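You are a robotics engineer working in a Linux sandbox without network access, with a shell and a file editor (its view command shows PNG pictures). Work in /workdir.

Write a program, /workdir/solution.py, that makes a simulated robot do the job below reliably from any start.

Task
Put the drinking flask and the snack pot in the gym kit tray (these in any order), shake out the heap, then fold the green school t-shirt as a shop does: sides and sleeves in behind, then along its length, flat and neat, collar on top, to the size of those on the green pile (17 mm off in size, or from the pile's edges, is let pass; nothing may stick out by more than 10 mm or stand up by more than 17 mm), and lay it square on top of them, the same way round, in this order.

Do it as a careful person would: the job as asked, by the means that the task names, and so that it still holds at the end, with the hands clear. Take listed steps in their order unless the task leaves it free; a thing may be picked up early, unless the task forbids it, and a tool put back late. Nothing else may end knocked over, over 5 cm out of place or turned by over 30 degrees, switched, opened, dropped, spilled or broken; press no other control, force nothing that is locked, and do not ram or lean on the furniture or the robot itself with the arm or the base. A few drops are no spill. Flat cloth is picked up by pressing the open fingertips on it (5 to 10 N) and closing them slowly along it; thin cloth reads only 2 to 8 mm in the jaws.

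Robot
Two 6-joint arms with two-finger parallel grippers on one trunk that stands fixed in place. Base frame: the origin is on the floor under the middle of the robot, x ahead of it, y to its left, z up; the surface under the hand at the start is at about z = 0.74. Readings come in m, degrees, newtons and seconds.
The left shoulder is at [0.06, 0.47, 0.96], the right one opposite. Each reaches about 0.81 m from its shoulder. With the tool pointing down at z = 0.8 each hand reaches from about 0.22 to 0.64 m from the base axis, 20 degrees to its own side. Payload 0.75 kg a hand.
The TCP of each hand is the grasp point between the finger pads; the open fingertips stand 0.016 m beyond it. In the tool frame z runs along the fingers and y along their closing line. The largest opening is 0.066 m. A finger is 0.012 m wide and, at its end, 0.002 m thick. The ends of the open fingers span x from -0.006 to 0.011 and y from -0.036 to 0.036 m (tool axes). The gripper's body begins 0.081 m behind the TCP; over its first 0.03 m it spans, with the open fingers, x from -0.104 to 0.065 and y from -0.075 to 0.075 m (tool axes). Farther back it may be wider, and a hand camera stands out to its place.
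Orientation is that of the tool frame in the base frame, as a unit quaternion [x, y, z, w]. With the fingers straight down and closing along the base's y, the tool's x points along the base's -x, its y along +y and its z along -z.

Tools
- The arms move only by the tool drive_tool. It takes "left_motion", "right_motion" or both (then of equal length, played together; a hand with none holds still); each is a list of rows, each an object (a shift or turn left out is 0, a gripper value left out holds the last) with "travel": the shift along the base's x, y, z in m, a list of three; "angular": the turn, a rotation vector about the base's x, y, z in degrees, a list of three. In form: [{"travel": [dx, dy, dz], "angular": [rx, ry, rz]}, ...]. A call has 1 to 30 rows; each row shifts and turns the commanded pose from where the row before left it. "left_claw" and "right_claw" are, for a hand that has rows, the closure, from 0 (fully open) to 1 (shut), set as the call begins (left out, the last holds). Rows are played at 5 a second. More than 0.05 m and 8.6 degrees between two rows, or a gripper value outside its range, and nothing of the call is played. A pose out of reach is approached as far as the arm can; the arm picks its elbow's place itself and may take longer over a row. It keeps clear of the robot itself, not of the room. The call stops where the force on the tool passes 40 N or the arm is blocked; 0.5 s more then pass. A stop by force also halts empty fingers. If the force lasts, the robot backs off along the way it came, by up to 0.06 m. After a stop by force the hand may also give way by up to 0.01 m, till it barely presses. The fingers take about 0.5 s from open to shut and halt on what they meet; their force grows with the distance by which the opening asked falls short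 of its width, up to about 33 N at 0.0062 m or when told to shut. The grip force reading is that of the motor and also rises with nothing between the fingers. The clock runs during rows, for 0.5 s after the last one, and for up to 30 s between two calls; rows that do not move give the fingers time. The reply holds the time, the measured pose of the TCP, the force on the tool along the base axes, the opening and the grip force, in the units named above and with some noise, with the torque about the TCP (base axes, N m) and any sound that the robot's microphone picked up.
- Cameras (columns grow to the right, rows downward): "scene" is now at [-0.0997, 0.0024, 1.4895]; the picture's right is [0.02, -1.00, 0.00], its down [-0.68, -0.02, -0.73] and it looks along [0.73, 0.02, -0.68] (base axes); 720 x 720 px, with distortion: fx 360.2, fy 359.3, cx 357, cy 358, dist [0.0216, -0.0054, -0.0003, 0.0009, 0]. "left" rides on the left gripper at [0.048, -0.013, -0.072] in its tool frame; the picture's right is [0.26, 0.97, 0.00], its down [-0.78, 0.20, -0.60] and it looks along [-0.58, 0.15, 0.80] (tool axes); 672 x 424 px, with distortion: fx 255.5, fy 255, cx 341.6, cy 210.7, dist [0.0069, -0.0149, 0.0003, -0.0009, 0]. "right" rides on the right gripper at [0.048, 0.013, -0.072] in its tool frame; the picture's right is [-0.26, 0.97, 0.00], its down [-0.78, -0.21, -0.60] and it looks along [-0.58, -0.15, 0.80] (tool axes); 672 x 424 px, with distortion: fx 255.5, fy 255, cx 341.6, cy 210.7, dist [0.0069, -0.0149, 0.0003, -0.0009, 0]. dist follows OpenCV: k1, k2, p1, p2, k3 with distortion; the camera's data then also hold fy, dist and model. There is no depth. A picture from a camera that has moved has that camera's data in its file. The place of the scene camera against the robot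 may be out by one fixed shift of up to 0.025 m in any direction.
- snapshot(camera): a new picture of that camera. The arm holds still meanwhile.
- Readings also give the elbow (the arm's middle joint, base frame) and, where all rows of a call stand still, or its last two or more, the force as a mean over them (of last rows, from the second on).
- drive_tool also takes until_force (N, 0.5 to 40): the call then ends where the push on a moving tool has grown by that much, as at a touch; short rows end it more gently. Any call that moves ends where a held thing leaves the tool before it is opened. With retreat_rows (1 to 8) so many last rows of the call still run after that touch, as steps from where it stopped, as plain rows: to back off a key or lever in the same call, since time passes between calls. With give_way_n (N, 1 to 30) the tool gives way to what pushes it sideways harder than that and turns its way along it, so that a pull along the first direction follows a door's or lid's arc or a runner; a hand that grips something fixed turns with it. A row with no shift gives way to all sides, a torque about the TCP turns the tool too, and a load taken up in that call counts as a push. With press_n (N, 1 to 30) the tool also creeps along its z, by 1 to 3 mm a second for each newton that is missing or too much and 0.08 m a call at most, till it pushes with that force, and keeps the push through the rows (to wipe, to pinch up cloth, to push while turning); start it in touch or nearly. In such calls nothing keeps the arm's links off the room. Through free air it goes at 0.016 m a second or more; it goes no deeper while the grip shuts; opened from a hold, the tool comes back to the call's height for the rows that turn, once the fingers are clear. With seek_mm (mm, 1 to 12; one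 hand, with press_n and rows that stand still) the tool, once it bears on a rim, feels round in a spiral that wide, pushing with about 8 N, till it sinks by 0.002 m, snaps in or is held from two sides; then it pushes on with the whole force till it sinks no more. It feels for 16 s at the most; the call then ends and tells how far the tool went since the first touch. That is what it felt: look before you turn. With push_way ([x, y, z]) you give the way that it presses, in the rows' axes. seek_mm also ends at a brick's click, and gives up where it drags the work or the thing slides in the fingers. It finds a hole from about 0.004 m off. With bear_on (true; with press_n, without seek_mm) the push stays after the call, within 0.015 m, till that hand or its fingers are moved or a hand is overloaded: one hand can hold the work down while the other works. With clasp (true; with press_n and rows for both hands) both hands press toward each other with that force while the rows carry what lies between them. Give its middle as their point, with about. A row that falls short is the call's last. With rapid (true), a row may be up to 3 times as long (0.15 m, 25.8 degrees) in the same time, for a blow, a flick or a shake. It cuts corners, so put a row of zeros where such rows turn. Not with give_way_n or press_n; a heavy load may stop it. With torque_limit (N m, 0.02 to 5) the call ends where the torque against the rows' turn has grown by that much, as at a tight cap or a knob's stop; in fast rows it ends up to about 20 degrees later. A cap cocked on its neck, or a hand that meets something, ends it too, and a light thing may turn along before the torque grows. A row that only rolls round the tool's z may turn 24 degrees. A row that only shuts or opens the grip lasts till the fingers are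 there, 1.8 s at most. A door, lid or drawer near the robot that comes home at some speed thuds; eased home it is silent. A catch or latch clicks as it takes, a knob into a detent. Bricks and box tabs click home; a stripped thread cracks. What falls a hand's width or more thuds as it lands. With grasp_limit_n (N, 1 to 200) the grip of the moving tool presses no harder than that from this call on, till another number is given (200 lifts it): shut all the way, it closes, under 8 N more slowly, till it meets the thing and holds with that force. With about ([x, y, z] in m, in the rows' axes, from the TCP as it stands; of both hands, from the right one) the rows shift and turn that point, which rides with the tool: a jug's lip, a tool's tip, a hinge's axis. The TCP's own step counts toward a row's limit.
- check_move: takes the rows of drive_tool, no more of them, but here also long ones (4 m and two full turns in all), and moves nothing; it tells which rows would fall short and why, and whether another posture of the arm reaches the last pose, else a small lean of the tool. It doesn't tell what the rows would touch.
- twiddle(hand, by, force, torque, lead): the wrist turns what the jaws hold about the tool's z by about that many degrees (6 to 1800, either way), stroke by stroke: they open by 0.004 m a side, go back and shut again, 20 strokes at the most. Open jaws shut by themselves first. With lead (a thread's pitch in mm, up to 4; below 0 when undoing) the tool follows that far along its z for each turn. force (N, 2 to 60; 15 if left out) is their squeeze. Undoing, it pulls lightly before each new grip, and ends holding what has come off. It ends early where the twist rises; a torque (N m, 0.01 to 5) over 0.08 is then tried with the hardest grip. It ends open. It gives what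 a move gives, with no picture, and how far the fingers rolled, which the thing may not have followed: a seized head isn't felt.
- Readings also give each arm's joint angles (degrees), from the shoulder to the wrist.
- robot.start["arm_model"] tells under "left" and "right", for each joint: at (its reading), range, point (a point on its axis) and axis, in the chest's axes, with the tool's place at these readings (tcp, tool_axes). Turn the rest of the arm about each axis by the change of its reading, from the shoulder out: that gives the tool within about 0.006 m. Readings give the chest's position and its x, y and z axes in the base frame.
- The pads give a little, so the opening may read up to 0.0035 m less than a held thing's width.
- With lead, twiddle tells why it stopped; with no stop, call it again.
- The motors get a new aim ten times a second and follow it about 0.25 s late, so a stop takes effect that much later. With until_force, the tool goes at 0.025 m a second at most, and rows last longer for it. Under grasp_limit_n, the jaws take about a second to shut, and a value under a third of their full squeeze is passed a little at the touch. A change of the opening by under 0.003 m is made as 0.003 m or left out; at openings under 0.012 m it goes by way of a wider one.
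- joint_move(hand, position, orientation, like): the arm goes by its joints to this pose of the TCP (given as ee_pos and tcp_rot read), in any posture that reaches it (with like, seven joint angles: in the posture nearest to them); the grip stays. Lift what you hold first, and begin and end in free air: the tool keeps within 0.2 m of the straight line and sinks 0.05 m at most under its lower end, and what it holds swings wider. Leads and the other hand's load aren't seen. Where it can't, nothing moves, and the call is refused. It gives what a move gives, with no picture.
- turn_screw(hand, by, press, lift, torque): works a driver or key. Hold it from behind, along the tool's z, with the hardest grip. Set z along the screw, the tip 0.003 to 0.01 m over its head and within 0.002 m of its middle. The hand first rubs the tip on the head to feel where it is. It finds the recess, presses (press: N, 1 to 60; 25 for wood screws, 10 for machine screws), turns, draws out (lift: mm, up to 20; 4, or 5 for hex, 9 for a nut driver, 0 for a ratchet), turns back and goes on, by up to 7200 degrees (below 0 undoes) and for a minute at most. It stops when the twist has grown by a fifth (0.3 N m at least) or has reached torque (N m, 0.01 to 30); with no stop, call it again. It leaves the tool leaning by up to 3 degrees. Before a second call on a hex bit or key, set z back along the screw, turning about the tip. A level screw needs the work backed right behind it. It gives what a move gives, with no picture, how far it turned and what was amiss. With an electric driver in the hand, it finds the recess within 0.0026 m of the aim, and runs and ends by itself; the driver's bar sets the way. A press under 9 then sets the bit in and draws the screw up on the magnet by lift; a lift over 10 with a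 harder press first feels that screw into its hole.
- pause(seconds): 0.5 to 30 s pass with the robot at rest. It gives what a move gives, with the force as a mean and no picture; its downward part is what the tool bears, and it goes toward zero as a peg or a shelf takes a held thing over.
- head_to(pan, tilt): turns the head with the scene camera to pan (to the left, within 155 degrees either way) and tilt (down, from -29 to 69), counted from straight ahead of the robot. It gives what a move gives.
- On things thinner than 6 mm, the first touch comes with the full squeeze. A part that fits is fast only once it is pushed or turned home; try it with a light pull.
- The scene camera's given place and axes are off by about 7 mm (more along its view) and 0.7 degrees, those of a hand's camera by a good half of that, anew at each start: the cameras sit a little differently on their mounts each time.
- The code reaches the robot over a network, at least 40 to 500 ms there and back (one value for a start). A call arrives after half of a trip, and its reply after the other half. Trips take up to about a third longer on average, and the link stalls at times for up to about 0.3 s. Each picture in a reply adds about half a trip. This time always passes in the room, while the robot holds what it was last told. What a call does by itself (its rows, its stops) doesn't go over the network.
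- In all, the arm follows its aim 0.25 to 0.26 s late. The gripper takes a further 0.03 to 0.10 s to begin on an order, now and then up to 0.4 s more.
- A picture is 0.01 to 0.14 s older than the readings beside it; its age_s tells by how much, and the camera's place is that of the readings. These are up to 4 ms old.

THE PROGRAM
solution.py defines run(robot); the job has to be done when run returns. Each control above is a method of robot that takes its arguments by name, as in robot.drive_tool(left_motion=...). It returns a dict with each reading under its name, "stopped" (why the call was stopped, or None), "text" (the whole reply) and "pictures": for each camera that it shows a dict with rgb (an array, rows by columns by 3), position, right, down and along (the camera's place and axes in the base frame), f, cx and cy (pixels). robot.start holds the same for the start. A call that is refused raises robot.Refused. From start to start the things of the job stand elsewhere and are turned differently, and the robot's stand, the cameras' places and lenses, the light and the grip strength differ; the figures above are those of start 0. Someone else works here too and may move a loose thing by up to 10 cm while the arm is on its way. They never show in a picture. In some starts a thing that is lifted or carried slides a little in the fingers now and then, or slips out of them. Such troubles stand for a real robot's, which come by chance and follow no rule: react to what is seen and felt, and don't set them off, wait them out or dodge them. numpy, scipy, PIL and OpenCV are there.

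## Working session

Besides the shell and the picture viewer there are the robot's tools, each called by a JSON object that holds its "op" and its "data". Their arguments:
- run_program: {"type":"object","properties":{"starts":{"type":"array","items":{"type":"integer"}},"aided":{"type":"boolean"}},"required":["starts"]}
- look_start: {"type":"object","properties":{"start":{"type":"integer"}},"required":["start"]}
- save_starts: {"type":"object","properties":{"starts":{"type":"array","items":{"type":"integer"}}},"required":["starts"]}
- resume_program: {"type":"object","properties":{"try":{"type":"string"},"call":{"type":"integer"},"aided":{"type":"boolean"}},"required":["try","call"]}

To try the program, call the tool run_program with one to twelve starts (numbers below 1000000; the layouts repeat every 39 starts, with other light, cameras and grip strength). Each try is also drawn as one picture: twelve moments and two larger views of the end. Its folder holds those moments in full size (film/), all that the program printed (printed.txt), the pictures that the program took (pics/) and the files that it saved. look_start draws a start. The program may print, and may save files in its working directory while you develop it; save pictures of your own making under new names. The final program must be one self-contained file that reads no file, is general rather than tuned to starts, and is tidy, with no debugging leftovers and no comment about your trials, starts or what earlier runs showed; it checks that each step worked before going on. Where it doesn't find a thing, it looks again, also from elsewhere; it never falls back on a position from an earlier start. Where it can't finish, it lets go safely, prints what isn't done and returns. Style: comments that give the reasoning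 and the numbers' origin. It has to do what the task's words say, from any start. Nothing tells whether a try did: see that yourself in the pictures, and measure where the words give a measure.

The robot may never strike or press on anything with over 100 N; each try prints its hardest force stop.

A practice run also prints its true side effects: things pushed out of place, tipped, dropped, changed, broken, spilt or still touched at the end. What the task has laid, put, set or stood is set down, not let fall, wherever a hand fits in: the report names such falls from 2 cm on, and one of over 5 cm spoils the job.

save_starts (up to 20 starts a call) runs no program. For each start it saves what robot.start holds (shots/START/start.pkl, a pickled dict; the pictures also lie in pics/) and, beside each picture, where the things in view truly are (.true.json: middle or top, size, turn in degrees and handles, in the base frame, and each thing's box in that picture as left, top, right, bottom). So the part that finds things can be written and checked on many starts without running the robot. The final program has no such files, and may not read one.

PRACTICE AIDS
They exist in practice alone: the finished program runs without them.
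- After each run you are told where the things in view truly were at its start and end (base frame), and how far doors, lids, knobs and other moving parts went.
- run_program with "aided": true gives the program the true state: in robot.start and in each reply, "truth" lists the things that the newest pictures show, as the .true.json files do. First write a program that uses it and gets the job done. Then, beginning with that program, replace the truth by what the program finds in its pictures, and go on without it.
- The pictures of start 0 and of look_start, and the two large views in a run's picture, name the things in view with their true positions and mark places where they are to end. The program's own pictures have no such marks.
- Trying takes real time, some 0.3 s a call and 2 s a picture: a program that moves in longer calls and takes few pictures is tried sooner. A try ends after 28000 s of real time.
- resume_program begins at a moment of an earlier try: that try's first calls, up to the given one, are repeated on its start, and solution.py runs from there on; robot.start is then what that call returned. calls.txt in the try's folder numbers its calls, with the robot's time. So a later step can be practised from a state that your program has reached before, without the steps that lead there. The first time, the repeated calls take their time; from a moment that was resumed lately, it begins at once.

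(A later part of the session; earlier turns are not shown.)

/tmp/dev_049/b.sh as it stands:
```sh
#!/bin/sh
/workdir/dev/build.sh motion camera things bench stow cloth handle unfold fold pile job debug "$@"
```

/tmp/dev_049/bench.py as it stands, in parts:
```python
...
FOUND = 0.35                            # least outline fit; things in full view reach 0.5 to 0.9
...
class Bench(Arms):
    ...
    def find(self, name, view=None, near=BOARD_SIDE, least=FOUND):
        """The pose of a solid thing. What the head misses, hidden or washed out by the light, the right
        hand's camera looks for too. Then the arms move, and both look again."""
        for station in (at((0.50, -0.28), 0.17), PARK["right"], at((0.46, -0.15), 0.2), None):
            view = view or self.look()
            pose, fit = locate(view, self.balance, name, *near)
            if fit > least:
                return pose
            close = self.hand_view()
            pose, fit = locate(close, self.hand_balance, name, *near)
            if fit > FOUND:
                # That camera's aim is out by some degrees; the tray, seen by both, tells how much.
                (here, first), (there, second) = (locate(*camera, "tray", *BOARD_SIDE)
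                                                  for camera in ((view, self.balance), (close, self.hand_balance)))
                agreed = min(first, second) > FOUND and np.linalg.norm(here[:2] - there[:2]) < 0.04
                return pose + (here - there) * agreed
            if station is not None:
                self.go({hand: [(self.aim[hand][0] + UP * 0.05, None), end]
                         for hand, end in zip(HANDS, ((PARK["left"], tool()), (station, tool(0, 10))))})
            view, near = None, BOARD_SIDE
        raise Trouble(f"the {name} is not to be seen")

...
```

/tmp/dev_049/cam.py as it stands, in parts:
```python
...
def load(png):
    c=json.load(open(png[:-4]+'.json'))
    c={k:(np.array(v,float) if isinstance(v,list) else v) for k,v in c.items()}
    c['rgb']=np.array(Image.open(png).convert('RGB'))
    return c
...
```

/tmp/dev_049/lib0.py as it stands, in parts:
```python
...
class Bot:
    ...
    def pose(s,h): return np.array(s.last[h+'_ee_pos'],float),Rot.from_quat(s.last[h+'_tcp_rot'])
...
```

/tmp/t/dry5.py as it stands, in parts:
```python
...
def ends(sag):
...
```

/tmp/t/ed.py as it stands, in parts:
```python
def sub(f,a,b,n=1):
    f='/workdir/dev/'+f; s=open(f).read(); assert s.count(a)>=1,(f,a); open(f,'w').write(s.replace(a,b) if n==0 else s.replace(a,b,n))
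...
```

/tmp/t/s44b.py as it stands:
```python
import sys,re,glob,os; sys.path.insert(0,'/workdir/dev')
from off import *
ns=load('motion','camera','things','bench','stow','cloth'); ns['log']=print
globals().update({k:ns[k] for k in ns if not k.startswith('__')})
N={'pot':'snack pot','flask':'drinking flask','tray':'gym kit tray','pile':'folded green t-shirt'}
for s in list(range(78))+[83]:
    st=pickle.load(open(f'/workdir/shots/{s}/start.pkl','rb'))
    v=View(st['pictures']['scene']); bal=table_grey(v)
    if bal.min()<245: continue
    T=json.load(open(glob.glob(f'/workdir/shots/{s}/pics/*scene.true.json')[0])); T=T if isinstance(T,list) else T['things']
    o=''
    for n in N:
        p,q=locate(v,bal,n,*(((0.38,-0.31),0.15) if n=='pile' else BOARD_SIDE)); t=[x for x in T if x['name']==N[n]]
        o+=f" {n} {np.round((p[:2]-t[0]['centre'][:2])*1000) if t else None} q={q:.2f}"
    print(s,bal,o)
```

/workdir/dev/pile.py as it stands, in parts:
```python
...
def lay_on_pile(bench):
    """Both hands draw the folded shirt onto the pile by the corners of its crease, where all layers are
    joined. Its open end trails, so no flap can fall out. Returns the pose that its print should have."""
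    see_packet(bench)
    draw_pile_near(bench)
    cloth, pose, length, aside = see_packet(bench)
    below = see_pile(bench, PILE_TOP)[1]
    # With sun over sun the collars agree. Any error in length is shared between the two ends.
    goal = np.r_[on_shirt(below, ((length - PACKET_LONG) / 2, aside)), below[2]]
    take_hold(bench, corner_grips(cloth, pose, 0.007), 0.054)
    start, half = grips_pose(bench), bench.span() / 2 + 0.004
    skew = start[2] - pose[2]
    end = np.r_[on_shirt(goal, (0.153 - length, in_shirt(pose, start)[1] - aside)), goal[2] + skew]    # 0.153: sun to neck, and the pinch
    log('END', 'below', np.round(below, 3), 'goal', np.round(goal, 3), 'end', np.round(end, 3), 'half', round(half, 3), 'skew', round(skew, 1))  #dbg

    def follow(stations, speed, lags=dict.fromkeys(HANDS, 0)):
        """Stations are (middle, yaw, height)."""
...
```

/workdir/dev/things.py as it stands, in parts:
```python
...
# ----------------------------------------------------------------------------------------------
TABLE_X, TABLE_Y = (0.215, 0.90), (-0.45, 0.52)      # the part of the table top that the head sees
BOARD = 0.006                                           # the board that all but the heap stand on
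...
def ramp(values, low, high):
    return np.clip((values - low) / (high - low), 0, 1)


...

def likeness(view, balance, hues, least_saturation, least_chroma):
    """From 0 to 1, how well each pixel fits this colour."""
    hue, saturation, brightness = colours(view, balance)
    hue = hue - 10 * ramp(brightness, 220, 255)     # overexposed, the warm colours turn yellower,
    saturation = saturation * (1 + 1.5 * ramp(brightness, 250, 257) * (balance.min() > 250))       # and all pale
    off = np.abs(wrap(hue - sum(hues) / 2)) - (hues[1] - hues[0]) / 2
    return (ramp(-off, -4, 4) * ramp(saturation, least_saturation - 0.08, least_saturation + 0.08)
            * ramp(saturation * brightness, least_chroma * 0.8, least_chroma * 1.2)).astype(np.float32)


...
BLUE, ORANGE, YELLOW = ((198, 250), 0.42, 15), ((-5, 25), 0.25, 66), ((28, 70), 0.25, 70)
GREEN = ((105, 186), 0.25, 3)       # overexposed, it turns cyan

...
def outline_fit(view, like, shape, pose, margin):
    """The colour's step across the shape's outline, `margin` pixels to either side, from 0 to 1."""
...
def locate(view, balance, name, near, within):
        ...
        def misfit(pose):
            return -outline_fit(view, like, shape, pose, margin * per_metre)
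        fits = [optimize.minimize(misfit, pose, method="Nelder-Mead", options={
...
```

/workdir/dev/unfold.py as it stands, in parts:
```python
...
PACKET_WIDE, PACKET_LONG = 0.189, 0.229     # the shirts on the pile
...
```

```bash
cd /workdir; cat runs/050_start46/log.txt | cut -c1-230; python3 /tmp/t/fin.py 50:46
```

```text
resume at 176.6 ['arm_model', 'chest axes', 'chest position', 'clock']
[  16|178.9] park         L [0.335 0.397 0.958] e=[ 5 -3 -2] l=1 F=[ 7 -3  0] w=66.0 R [ 0.331 -0.416  0.964] e=[1 4 4] l=1 F=[8 2 0] w=66.0
  pic 130_scene.png [[0.627, 0.03, 0.758], [0.615, -0.049, 0.756], [0.299, 0.048, 0.753], [0.299, -0.043, 0.758]] [0.21, 0.007, 0.742] open 0.54 top 0.764
STRIP [  0.622   0.    178.857] 0.407 [0.184 0.192 0.194 0.19  0.188 0.188 0.186]
[  23|183.6] slide_strip  L [0.493 0.007 0.772] e=[-3  4 -8] l=12 F=[-13  14   3] w=0.0 R [0.27  0.004 0.787] e=[-2 -3  7] l=10 F=[2 2 4] w=0.0
[  27|184.8] slide_strip  L [0.498 0.001 0.756] e=[-1  2 -5] l=14 F=[-4  3  3] w=0.0 R [0.27  0.004 0.748] e=[-5 -7  3] l=10 F=[-4 -9  3] w=0.0
[  55|187.0] press        L [ 0.5   -0.     0.742] e=[  1   1 -19] l=14 F=[-13  12   9] w=0.0 R [0.271 0.007 0.744] e=[-4 -4 -1] l=10 F=[-4 -9  8] w=0.0
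[  80|188.8] slide_strip  L [0.542 0.021 0.742] e=[-4 -9  3] l=18 F=[ 11 -12   5] w=0.0 R [0.317 0.028 0.744] e=[-5 -2  3] l=11 F=[ -6 -10   8] w=0.0
[ 101|191.8] slide_strip  L [0.382 0.277 0.887] e=[ 2 -3 -3] l=15 F=[ 9 -4  0] w=40.1 R [ 0.378 -0.218  0.886] e=[-2  2 -4] l=15 F=[ 9  5 -2] w=40.1
  pic 137_scene.png [[0.662, 0.056, 0.759], [0.652, -0.015, 0.756], [0.334, 0.059, 0.753], [0.33, -0.02, 0.756]] [0.256, 0.006, 0.742] open 0.52 top 0.766
STRIP [6.63000e-01 3.50000e-02 1.82979e+02] 0.422 [0.176 0.185 0.189 0.189 0.192 0.193 0.192]
[ 107|194.9] press_on     L [0.27  0.099 0.775] e=[1 1 5] l=12 F=[ 2 -2  4] w=50.0 R [ 0.277 -0.073  0.772] e=[-1 -2  2] l=13 F=[0 2 3] w=50.0
[ 112|196.1] press_on     L [0.269 0.098 0.748] e=[1 0 5] l=12 F=[ 0 -3  5] w=50.0 R [ 0.275 -0.073  0.747] e=[-3 -5  1] l=13 F=[-1 -2  5] w=50.0
[ 126|197.7] press        L [0.269 0.098 0.745] e=[1 0 2] l=12 F=[-2  3 13] w=50.7 R [ 0.276 -0.073  0.745] e=[-2 -4 -1] l=13 F=[-4 -8 12] w=51.0
[ 144|199.4] grip         L [0.266 0.098 0.743] e=[-1  1  3] l=12 F=[-5  6  6] w=3.4 R [ 0.276 -0.071  0.745] e=[-2 -3  5] l=13 F=[-3 -4  8] w=3.7
[ 171|201.2] fold_length  L [0.254 0.1   0.794] e=[-2  2 -6] l=23 F=[ 5 -8 -4] w=3.1 R [ 0.258 -0.075  0.793] e=[-6 -3 -7] l=24 F=[ 5  9 -6] w=3.7
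  pic 143_scene.png [[0.636, 0.068, 0.759], [0.634, -0.03, 0.756], [0.29, 0.045, 0.77], [0.299, -0.022, 0.777]] [0.229, 0.001, 0.794] open 0.54 top 0.81
HEM [0.636 0.027 2.979] half 0.085
[ 229|205.2] fold_length  L [0.656 0.113 0.759] e=[-6  0 -6] l=45 F=[-12   6   5] w=3.1 R [ 0.662 -0.055  0.762] e=[-9  1 -3] l=46 F=[-16  -8   7] w=3.4
[ 239|206.4] grip         L [0.657 0.114 0.757] e=[-5  1 -7] l=45 F=[-13   6   5] w=16.0 R [ 0.664 -0.057  0.761] e=[-7 -1 -3] l=46 F=[-15  -8   6] w=15.6
[ 256|210.0] wipe_off     L [0.333 0.396 0.957] e=[ 3 -4 -3] l=1 F=[ 9 -2  0] w=16.0 R [ 0.328 -0.418  0.962] e=[-2  2  2] l=1 F=[8 1 1] w=15.6
  pic 147_scene.png [[0.654, 0.066, 0.748], [0.651, -0.034, 0.75], [0.6, -0.034, 0.749], [0.561, 0.1, 0.749]] [0.692, 0.017, 0.742] open 0.31 top 0.78
  sun 0.95
PACKET [0.462 0.021 1.864] 0.224 [0.2   0.2   0.199 0.201 0.204 0.203 0.207] sun [-0.103 -0.003] 1418
  pic 148_scene.png [[0.654, 0.066, 0.748], [0.651, -0.034, 0.75], [0.6, -0.034, 0.749], [0.561, 0.1, 0.749]] [0.692, 0.017, 0.742] open 0.31 top 0.78
  locate pile [ 0.371 -0.284 -1.088] q=0.62 err [-7. 12.]
[ 267|214.2] push_pile    R [ 0.367 -0.412  0.761] e=[-1 -3  6] l=26 F=[ 2 -1  4] w=66.0
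[ 271|216.8] press        R [ 0.367 -0.411  0.75 ] e=[-2 -3 -5] l=26 F=[ 0 -2  7] w=65.6
[ 280|220.2] push_pile    R [ 0.369 -0.323  0.762] e=[-2 -9  2] l=26 F=[-4 -5  8] w=66.0
[ 286|223.2] push_pile    R [ 0.327 -0.521  0.954] e=[-3 -1 -6] l=2 F=[ 2  0 -6] w=66.0
  pic 154_scene.png [[0.654, 0.066, 0.748], [0.651, -0.034, 0.75], [0.6, -0.034, 0.749], [0.561, 0.1, 0.749]] [0.692, 0.017, 0.742] open 0.31 top 0.78
  locate pile [ 0.37  -0.216  0.837] q=0.65 err [-5.  8.]
  pic 155_scene.png [[0.654, 0.066, 0.748], [0.651, -0.034, 0.75], [0.6, -0.034, 0.749], [0.561, 0.1, 0.749]] [0.692, 0.017, 0.742] open 0.31 top 0.78
  sun 0.95
PACKET [0.462 0.02  1.934] 0.224 [0.201 0.2   0.2   0.201 0.205 0.203 0.207] sun [-0.103 -0.003] 1427
  pic 156_scene.png [[0.654, 0.066, 0.748], [0.651, -0.034, 0.75], [0.6, -0.034, 0.749], [0.561, 0.1, 0.749]] [0.692, 0.017, 0.742] open 0.31 top 0.78
  sun 0.98
[ 299|228.0] press_on     L [0.476 0.11  0.772] e=[-1  1  2] l=12 F=[ 2 -1  3] w=54.1 R [ 0.477 -0.075  0.767] e=[-6 -6 -3] l=13 F=[1 1 5] w=54.1
[ 307|229.0] press_on     L [0.475 0.11  0.747] e=[-4  2  1] l=12 F=[-10   8   4] w=54.1 R [ 0.484 -0.069  0.748] e=[-6 -7 -3] l=13 F=[-12 -10   5] w=54.1
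[ 320|230.6] press        L [0.476 0.109 0.746] e=[-3  1  0] l=12 F=[-8  6 11] w=55.1 R [ 0.485 -0.068  0.746] e=[-5 -6 -5] l=13 F=[-8 -7  9] w=53.7
[ 336|232.3] grip         L [0.48  0.104 0.747] e=[ 1 -4  6] l=13 F=[ 8 -7  5] w=8.5 R [ 0.486 -0.063  0.749] e=[-3 -1  7] l=14 F=[-9 -6  9] w=7.1
END below [ 0.357 -0.214  1.408] goal [ 0.355 -0.218  1.408] end [ 0.284 -0.217  1.581] half 0.088 skew 0.2
[ 404|240.3] lay_on_pile  L [ 0.306 -0.13   0.796] e=[ -1   3 -16] l=20 F=[ 11 -24  -1] w=7.5 R [ 0.304 -0.311  0.812] e=[-7 -3  0] l=22 F=[ 7  3 -5] w=4.8
  pic 164_scene.png [[0.467, -0.184, 0.798], [0.46, -0.284, 0.797], [0.411, -0.281, 0.796], [0.378, -0.139, 0.797]] [0.496, -0.22, 0.778] open 0.3 top 0.821
  sun 0.95
STEER -0.0272 -0.0076 2.2
[ 426|241.8] lay_on_pile  L [ 0.277 -0.143  0.804] e=[  1   5 -17] l=20 F=[-3  7 -3] w=7.1 R [ 0.281 -0.318  0.805] e=[-7 -2  1] l=22 F=[ 8  3 -4] w=4.8
  pic 166_scene.png [[0.44, -0.185, 0.797], [0.438, -0.287, 0.797], [0.388, -0.285, 0.796], [0.348, -0.146, 0.796]] [0.476, -0.22, 0.789] open 0.31 top 0.827
  sun 0.95
STEER -0.0031 -0.0022 0.3
[ 447|243.1] grip         L [ 0.277 -0.143  0.806] e=[  1   4 -14] l=20 F=[-1  4 -1] w=22.4 R [ 0.281 -0.319  0.805] e=[-7 -3  1] l=22 F=[ 7  2 -3] w=21.8
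[ 461|244.9] lay_on_pile  L [ 0.249 -0.121  0.874] e=[ -2   3 -25] l=19 F=[ 0 -2 -6] w=22.4 R [ 0.254 -0.346  0.881] e=[-10  -4  -3] l=22 F=[ 0  1 -7] w=21.8
[ 465|248.9] lay_on_pile  L [0.381 0.098 0.863] e=[ 1 -2 -7] l=35 F=[ 9 -7 -4] w=66.0 R [ 0.324 -0.521  0.96 ] e=[-6 -1  0] l=1 F=[-7  2 -4] w=66.0
  pic 170_left.png
[ 471|252.2] park         L [0.329 0.396 0.958] e=[-1 -4 -2] l=1 F=[ 1 -1 -6] w=66.0 R [ 0.323 -0.424  0.961] e=[-7 -4  1] l=1 F=[-7 -2 -2] w=66.0
  pic 172_scene.png [[0.44, -0.185, 0.797], [0.438, -0.287, 0.797], [0.388, -0.285, 0.796], [0.348, -0.145, 0.796]] [0.476, -0.219, 0.789] open 0.32 top 0.82
  sun 0.95
CHECK print 1265 [0.004 0.002] -1.4 beyond [-0.021 -0.006 -0.013  0.007]
LAID shirt [0.358, -0.225, 0.799] [[0.254, -0.137, 0.802], [0.261, -0.324, 0.804], [0.474, -0.32, 0.806], [0.456, -0.12, 0.808]] 0.82
LAID pile [([0.374, -0.224, 0.777], -88.0), ([0.387, -0.227, 0.756], -92.0)]
  pic 173_scene.png [[0.44, -0.185, 0.797], [0.438, -0.287, 0.797], [0.388, -0.285, 0.796], [0.348, -0.145, 0.796]] [0.476, -0.219, 0.789] open 0.32 top 0.82
  sun 0.95
[ 482|257.2] push_pile    R [ 0.364 -0.093  0.757] e=[-5 -1  2] l=24 F=[1 2 4] w=66.0
[ 485|259.8] press        R [ 0.363 -0.094  0.737] e=[ -5  -2 -18] l=24 F=[-3 -4  4] w=66.0
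[ 514|263.5] push_pile    R [ 0.359 -0.186  0.744] e=[-11  -2  -9] l=25 F=[ 8 11 -6] w=66.0
[ 529|267.1] push_pile    R [ 0.326 -0.522  0.959] e=[-4 -2 -1] l=1 F=[ 7 -1 -1] w=66.0
  pic 179_scene.png [[0.441, -0.248, 0.797], [0.441, -0.349, 0.797], [0.392, -0.349, 0.796], [0.348, -0.211, 0.796]] [0.478, -0.282, 0.789] open 0.32 top 0.821
  sun 0.95
BACK [ 0.001 -0.064  0.929] of 0.068
[ 536|269.6] inspect      R [ 0.358 -0.294  1.009] e=[-3 -1 -1] l=21 F=[-10  -4  -4] w=66.0
  pic 181_right.png
[ 540|271.4] park         R [ 0.327 -0.417  0.963] e=[-3  3  3] l=1 F=[7 2 1] w=66.0
  pic 183_scene.png [[0.441, -0.248, 0.797], [0.441, -0.349, 0.797], [0.392, -0.349, 0.796], [0.348, -0.211, 0.796]] [0.478, -0.282, 0.789] open 0.32 top 0.821
END shirt [0.36, -0.29, 0.799] [[0.254, -0.205, 0.802], [0.265, -0.391, 0.804], [0.478, -0.382, 0.806], [0.456, -0.184, 0.808]] 0.821
END pile [([0.376, -0.289, 0.777], -87.0), ([0.389, -0.29, 0.756], -91.0)]
```

View /workdir/runs/050_start46/film.png

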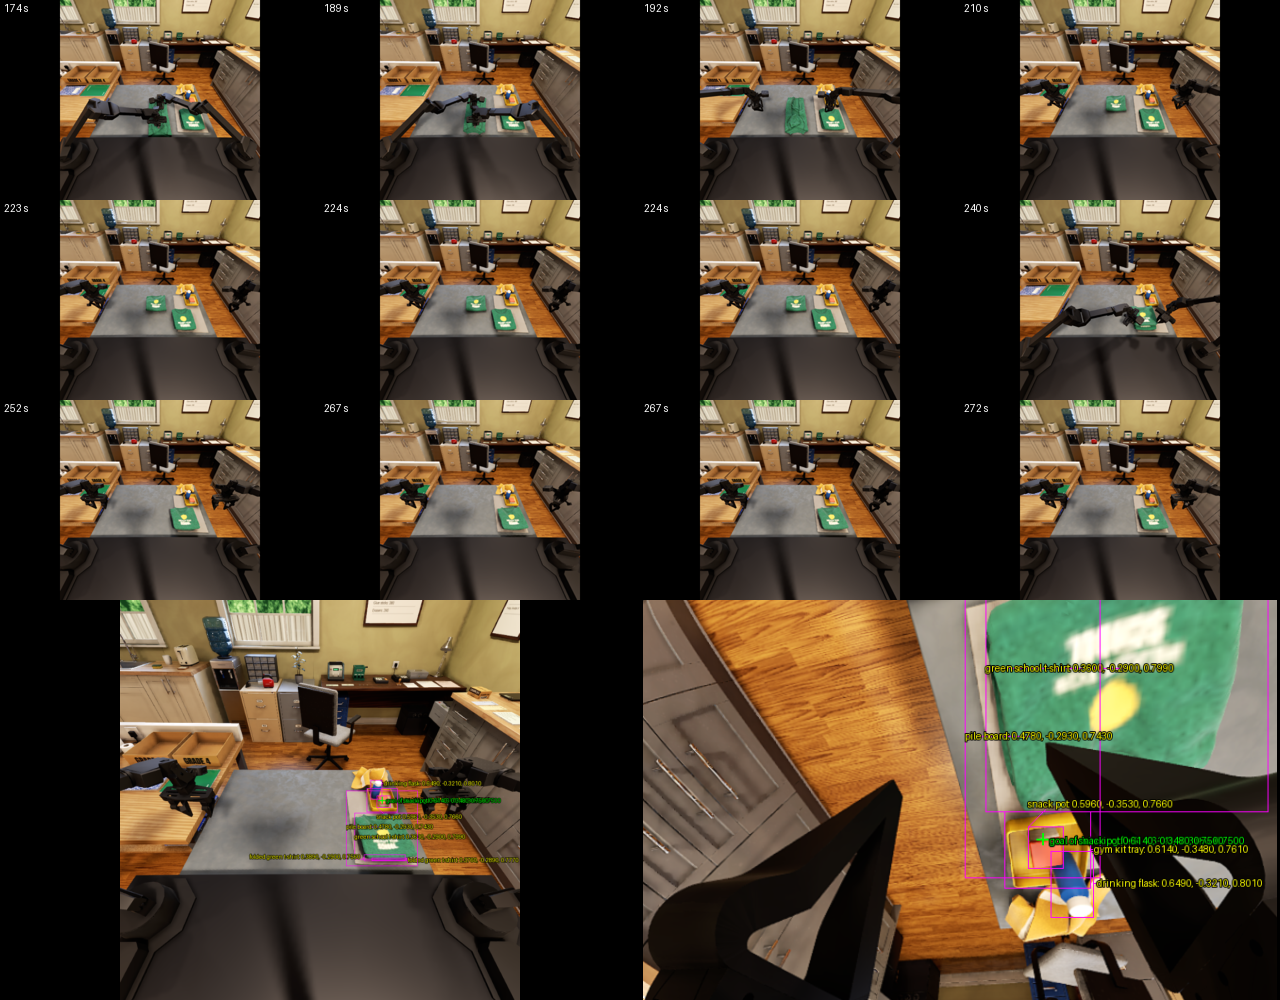

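View /tmp/p.png

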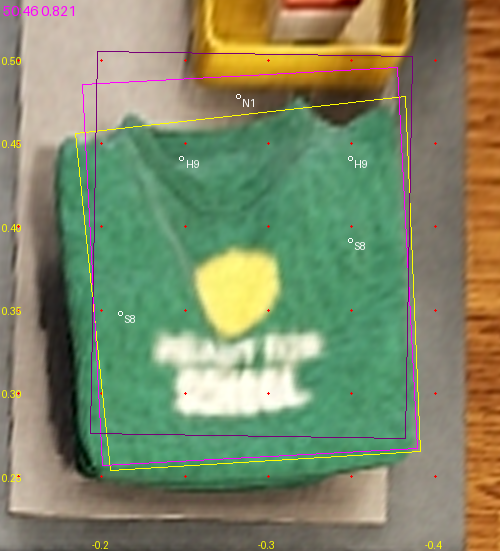

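```bash
cd /tmp/t; cat > ps.py <<'E'
import json,glob,numpy as np
o=[]
for s in range(39):
    T=json.load(open(glob.glob(f'/workdir/shots/{s}/pics/*scene.true.json')[0])); T=T if isinstance(T,list) else T['things']
    p=sorted([t for t in T if t['name']=='folded green t-shirt'],key=lambda t:t['centre'][2]); b=[t for t in T if t['name']=='pile board']
    if len(p)==2: o.append([*(np.subtract(p[1]['centre'],p[0]['centre'])[:2]*1000),p[1]['yaw']-p[0]['yaw'],*(np.subtract(p[1]['centre'],b[0]['centre'])[:2]*1000),*(np.subtract(p[0]['centre'],b[0]['centre'])[:2]*1000),p[1]['yaw']-b[0]['yaw']])
np.set_printoptions(precision=1,suppress=True,linewidth=150); o=np.array(o); print(len(o)); print(o.mean(0),o.std(0),o.min(0),o.max(0),sep='\n'); print(p)
E
python3 ps.py; python3 - <<'E'
from PIL import Image
Image.open('/workdir/shots/64/pics/000_scene.png').crop((330,200,560,440)).resize((920,960),0).save('/tmp/p.png')
E
```

```text
38
[ -10.8   -4.5    2.5 -100.    -5.6  -89.2   -1.1    1.2]
[1.  2.2 0.5 0.3 4.2 1.  2.1 0.4]
[ -13.   -8.    2. -101.  -13.  -91.   -5.    1.]
[-10.   1.   3. -99.   6. -87.   5.   2.]
[{'name': 'folded green t-shirt', 'centre': [0.386, -0.311, 0.756], 'size': [0.189, 0.229, 0.021], 'yaw': -90.0, 'tilt': 0, 'foot_top_z': [0.744, 0.768], 'box': [427, 332, 514, 397]}, {'name': 'folded green t-shirt', 'centre': [0.375, -0.316, 0.777], 'size': [0.189, 0.229, 0.021], 'yaw': -87.0, 'tilt': 0, 'foot_top_z': [0.767, 0.788], 'box': [430, 321, 522, 394]}]
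```

View /tmp/p.png

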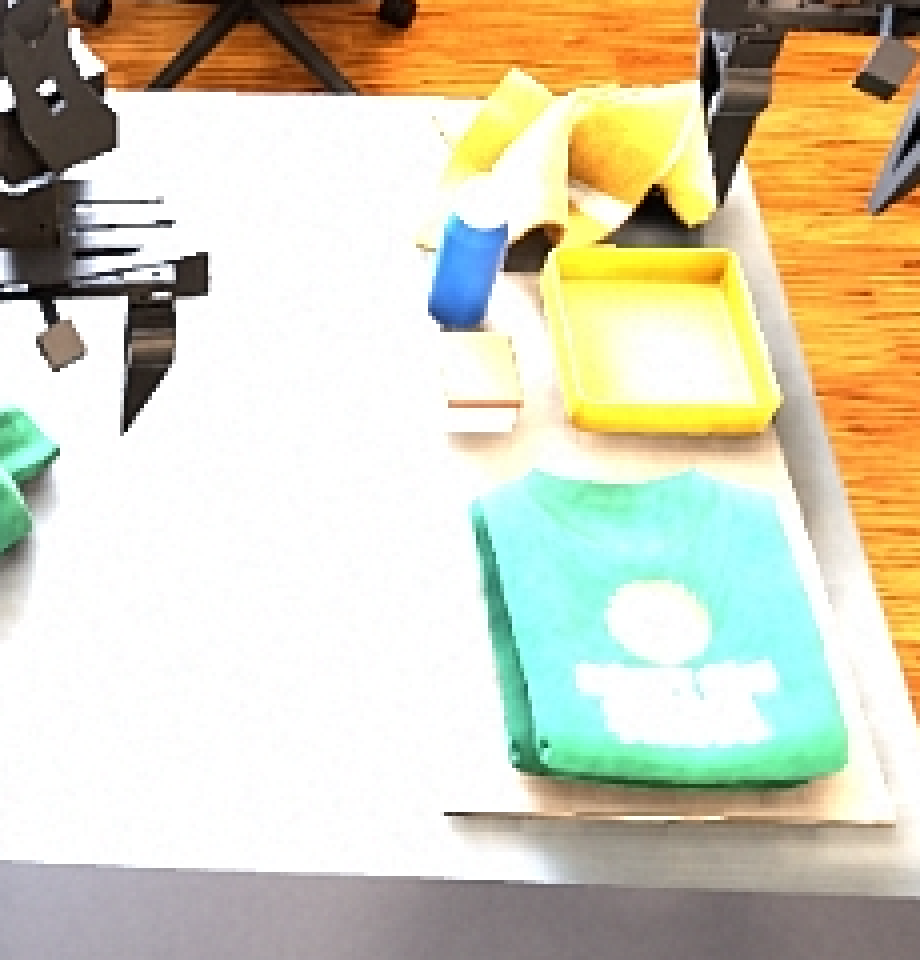

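```bash
cd /tmp/t; cat > e.py <<'E'
exec(open('/tmp/t/ed.py').read())
sub('things.py','''turn yellower,
    saturation = saturation * (1 + 1.5 * ramp(brightness, 250, 257) * (balance.min() > 250))       # and all pale
''','''turn yellower,
    saturation = saturation * (1 + 1.5 * (brightness > 252) * (np.abs(hue - 170) < 8))      # and green a pale cyan
''')
sub('things.py',"GREEN = ((105, 186), 0.25, 3)       # overexposed, it turns cyan","GREEN = ((105, 186), 0.25, 3)")
sub('pile.py',"((length - PACKET_LONG) / 2, aside)","((length - PACKET_LONG) / 2 + 0.003, aside)")
sub('pile.py',"Any error in length is shared between the two ends.","Any error in length is shared between the two ends, and 3 mm\n    # go towards the lower shirt, which lies a little farther off.")
E
python3 e.py; python3 s44b.py; python3 sun.py | head -8; cd /workdir; dev/b.sh m1
```

```text
44 [255. 255. 255.]  pot [148. -97.] q=0.01 flask [26. -9.] q=0.48 tray None q=0.30 pile [13. -7.] q=0.59
64 [254. 254. 254.]  pot [-261. -223.] q=0.37 flask [-18.  10.] q=0.43 tray [143.  36.] q=0.18 pile [-18.  20.] q=0.56
[[ 0.000e+00  8.100e-01  1.264e+03 -1.500e+01 -3.800e+00 -1.500e+00]
 [ 3.900e+01  9.700e-01  1.485e+03 -1.080e+01 -9.000e-01 -3.000e-01]
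 [ 8.300e+01  9.800e-01  2.172e+03 -4.200e+00  5.600e+00  1.900e+00]
 [ 2.292e+01  2.000e-02  1.059e+02  1.430e+00  1.850e+00  6.900e-01]]
[[ 2.200e+01  9.600e-01  1.264e+03 -1.080e+01  1.000e-01 -1.400e+00]
 [ 4.400e+01  8.100e-01  2.172e+03 -4.200e+00 -2.800e+00 -2.000e-01]
 [ 6.400e+01  9.300e-01  1.553e+03 -1.370e+01  8.000e-01 -3.000e-01]]
152 [0.584 0.001] 0.83
```

```bash
cd /tmp/t; grep -n "TABLE_Y\|TABLE_X" /workdir/dev/{motion,camera,things,bench,stow,cloth,handle,unfold,fold,pile,job}.py; cat > e.py <<'E'
exec(open('/tmp/t/ed.py').read())
sub('things.py','''(brightness > 252) * (np.abs(hue - 170) < 8))      # and green a pale cyan
''','''ramp(brightness, 250, 257) * (balance.min() > 250))    # and all pale
''')
sub('things.py','''TABLE_X, TABLE_Y = (0.215, 0.90), (-0.45, 0.52)      # the part of the table top that the head sees''',
'''TABLE_X, TABLE_Y = (0.215, 0.90), (-0.42, 0.52)         # where the middle of a thing can lie''')
sub('things.py','''            return -outline_fit(view, like, shape, pose, margin * per_metre)''',
'''            # Past the table's edge, the wooden floor would pass for orange.
            return -outline_fit(view, like, shape, pose, margin * per_metre) * (pose[1] > TABLE_Y[0])''')
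sub('things.py',"GREEN = ((105, 186), 0.25, 3)","GREEN = ((105, 186), 0.25, 3)       # overexposed, it turns cyan")
E
python3 e.py; python3 s44b.py; python3 sun.py | head -4; cd /workdir; dev/b.sh m1
```

```text
/workdir/dev/things.py:6:TABLE_X, TABLE_Y = (0.215, 0.90), (-0.45, 0.52)      # the part of the table top that the head sees
/workdir/dev/things.py:86:    x, y = np.meshgrid(np.arange(*TABLE_X, cell), np.arange(*TABLE_Y, cell), indexing="ij")
44 [255. 255. 255.]  pot [ 152. -114.] q=0.02 flask [26. -8.] q=0.49 tray None q=0.44 pile [12. -7.] q=0.61
64 [254. 254. 254.]  pot [-82.  16.] q=0.16 flask [-18.  10.] q=0.44 tray [-26.  14.] q=0.57 pile [-18.  20.] q=0.56
[[ 0.0000e+00  8.1000e-01  1.2640e+03 -1.5000e+01 -3.8000e+00 -1.5000e+00]
 [ 3.9000e+01  9.7000e-01  1.4850e+03 -1.0800e+01 -9.0000e-01 -3.0000e-01]
 [ 8.3000e+01  9.8000e-01  2.1720e+03 -3.0000e+00  5.5000e+00  1.9000e+00]
 [ 2.2920e+01  2.0000e-02  1.0591e+02  1.5100e+00  1.8300e+00  6.9000e-01]]
```

```bash
cd /tmp/t; cat > e.py <<'E'
exec(open('/tmp/t/ed.py').read())
sub('things.py',"(balance.min() > 250))    # and all pale","bleached(balance))    # and all pale")
sub('things.py','''def likeness(''','''def bleached(balance):
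    """Whether the light is so strong that the table comes out plain white."""
    return balance.min() > 250


def likeness(''')
sub('bench.py',"            if fit > least:","            if fit > (FOUND if bleached(self.balance) else least):")
E
python3 e.py; cd /workdir; dev/b.sh m1; cd /tmp/t; python3 dry7.py | head -3
```

```text
ok  (1, (0.675, 0.035, 180)) t=36 0s
ok  (1, (0.655, 0.02, 186)) t=36 0s
TRB (1, (0.69, 0.058, 174)) the right hand cannot reach [ 0.663 -0.026  0.764] ['<lambda>', 'strip', 'fold_length', 'wipe_off', 'let_go']
```

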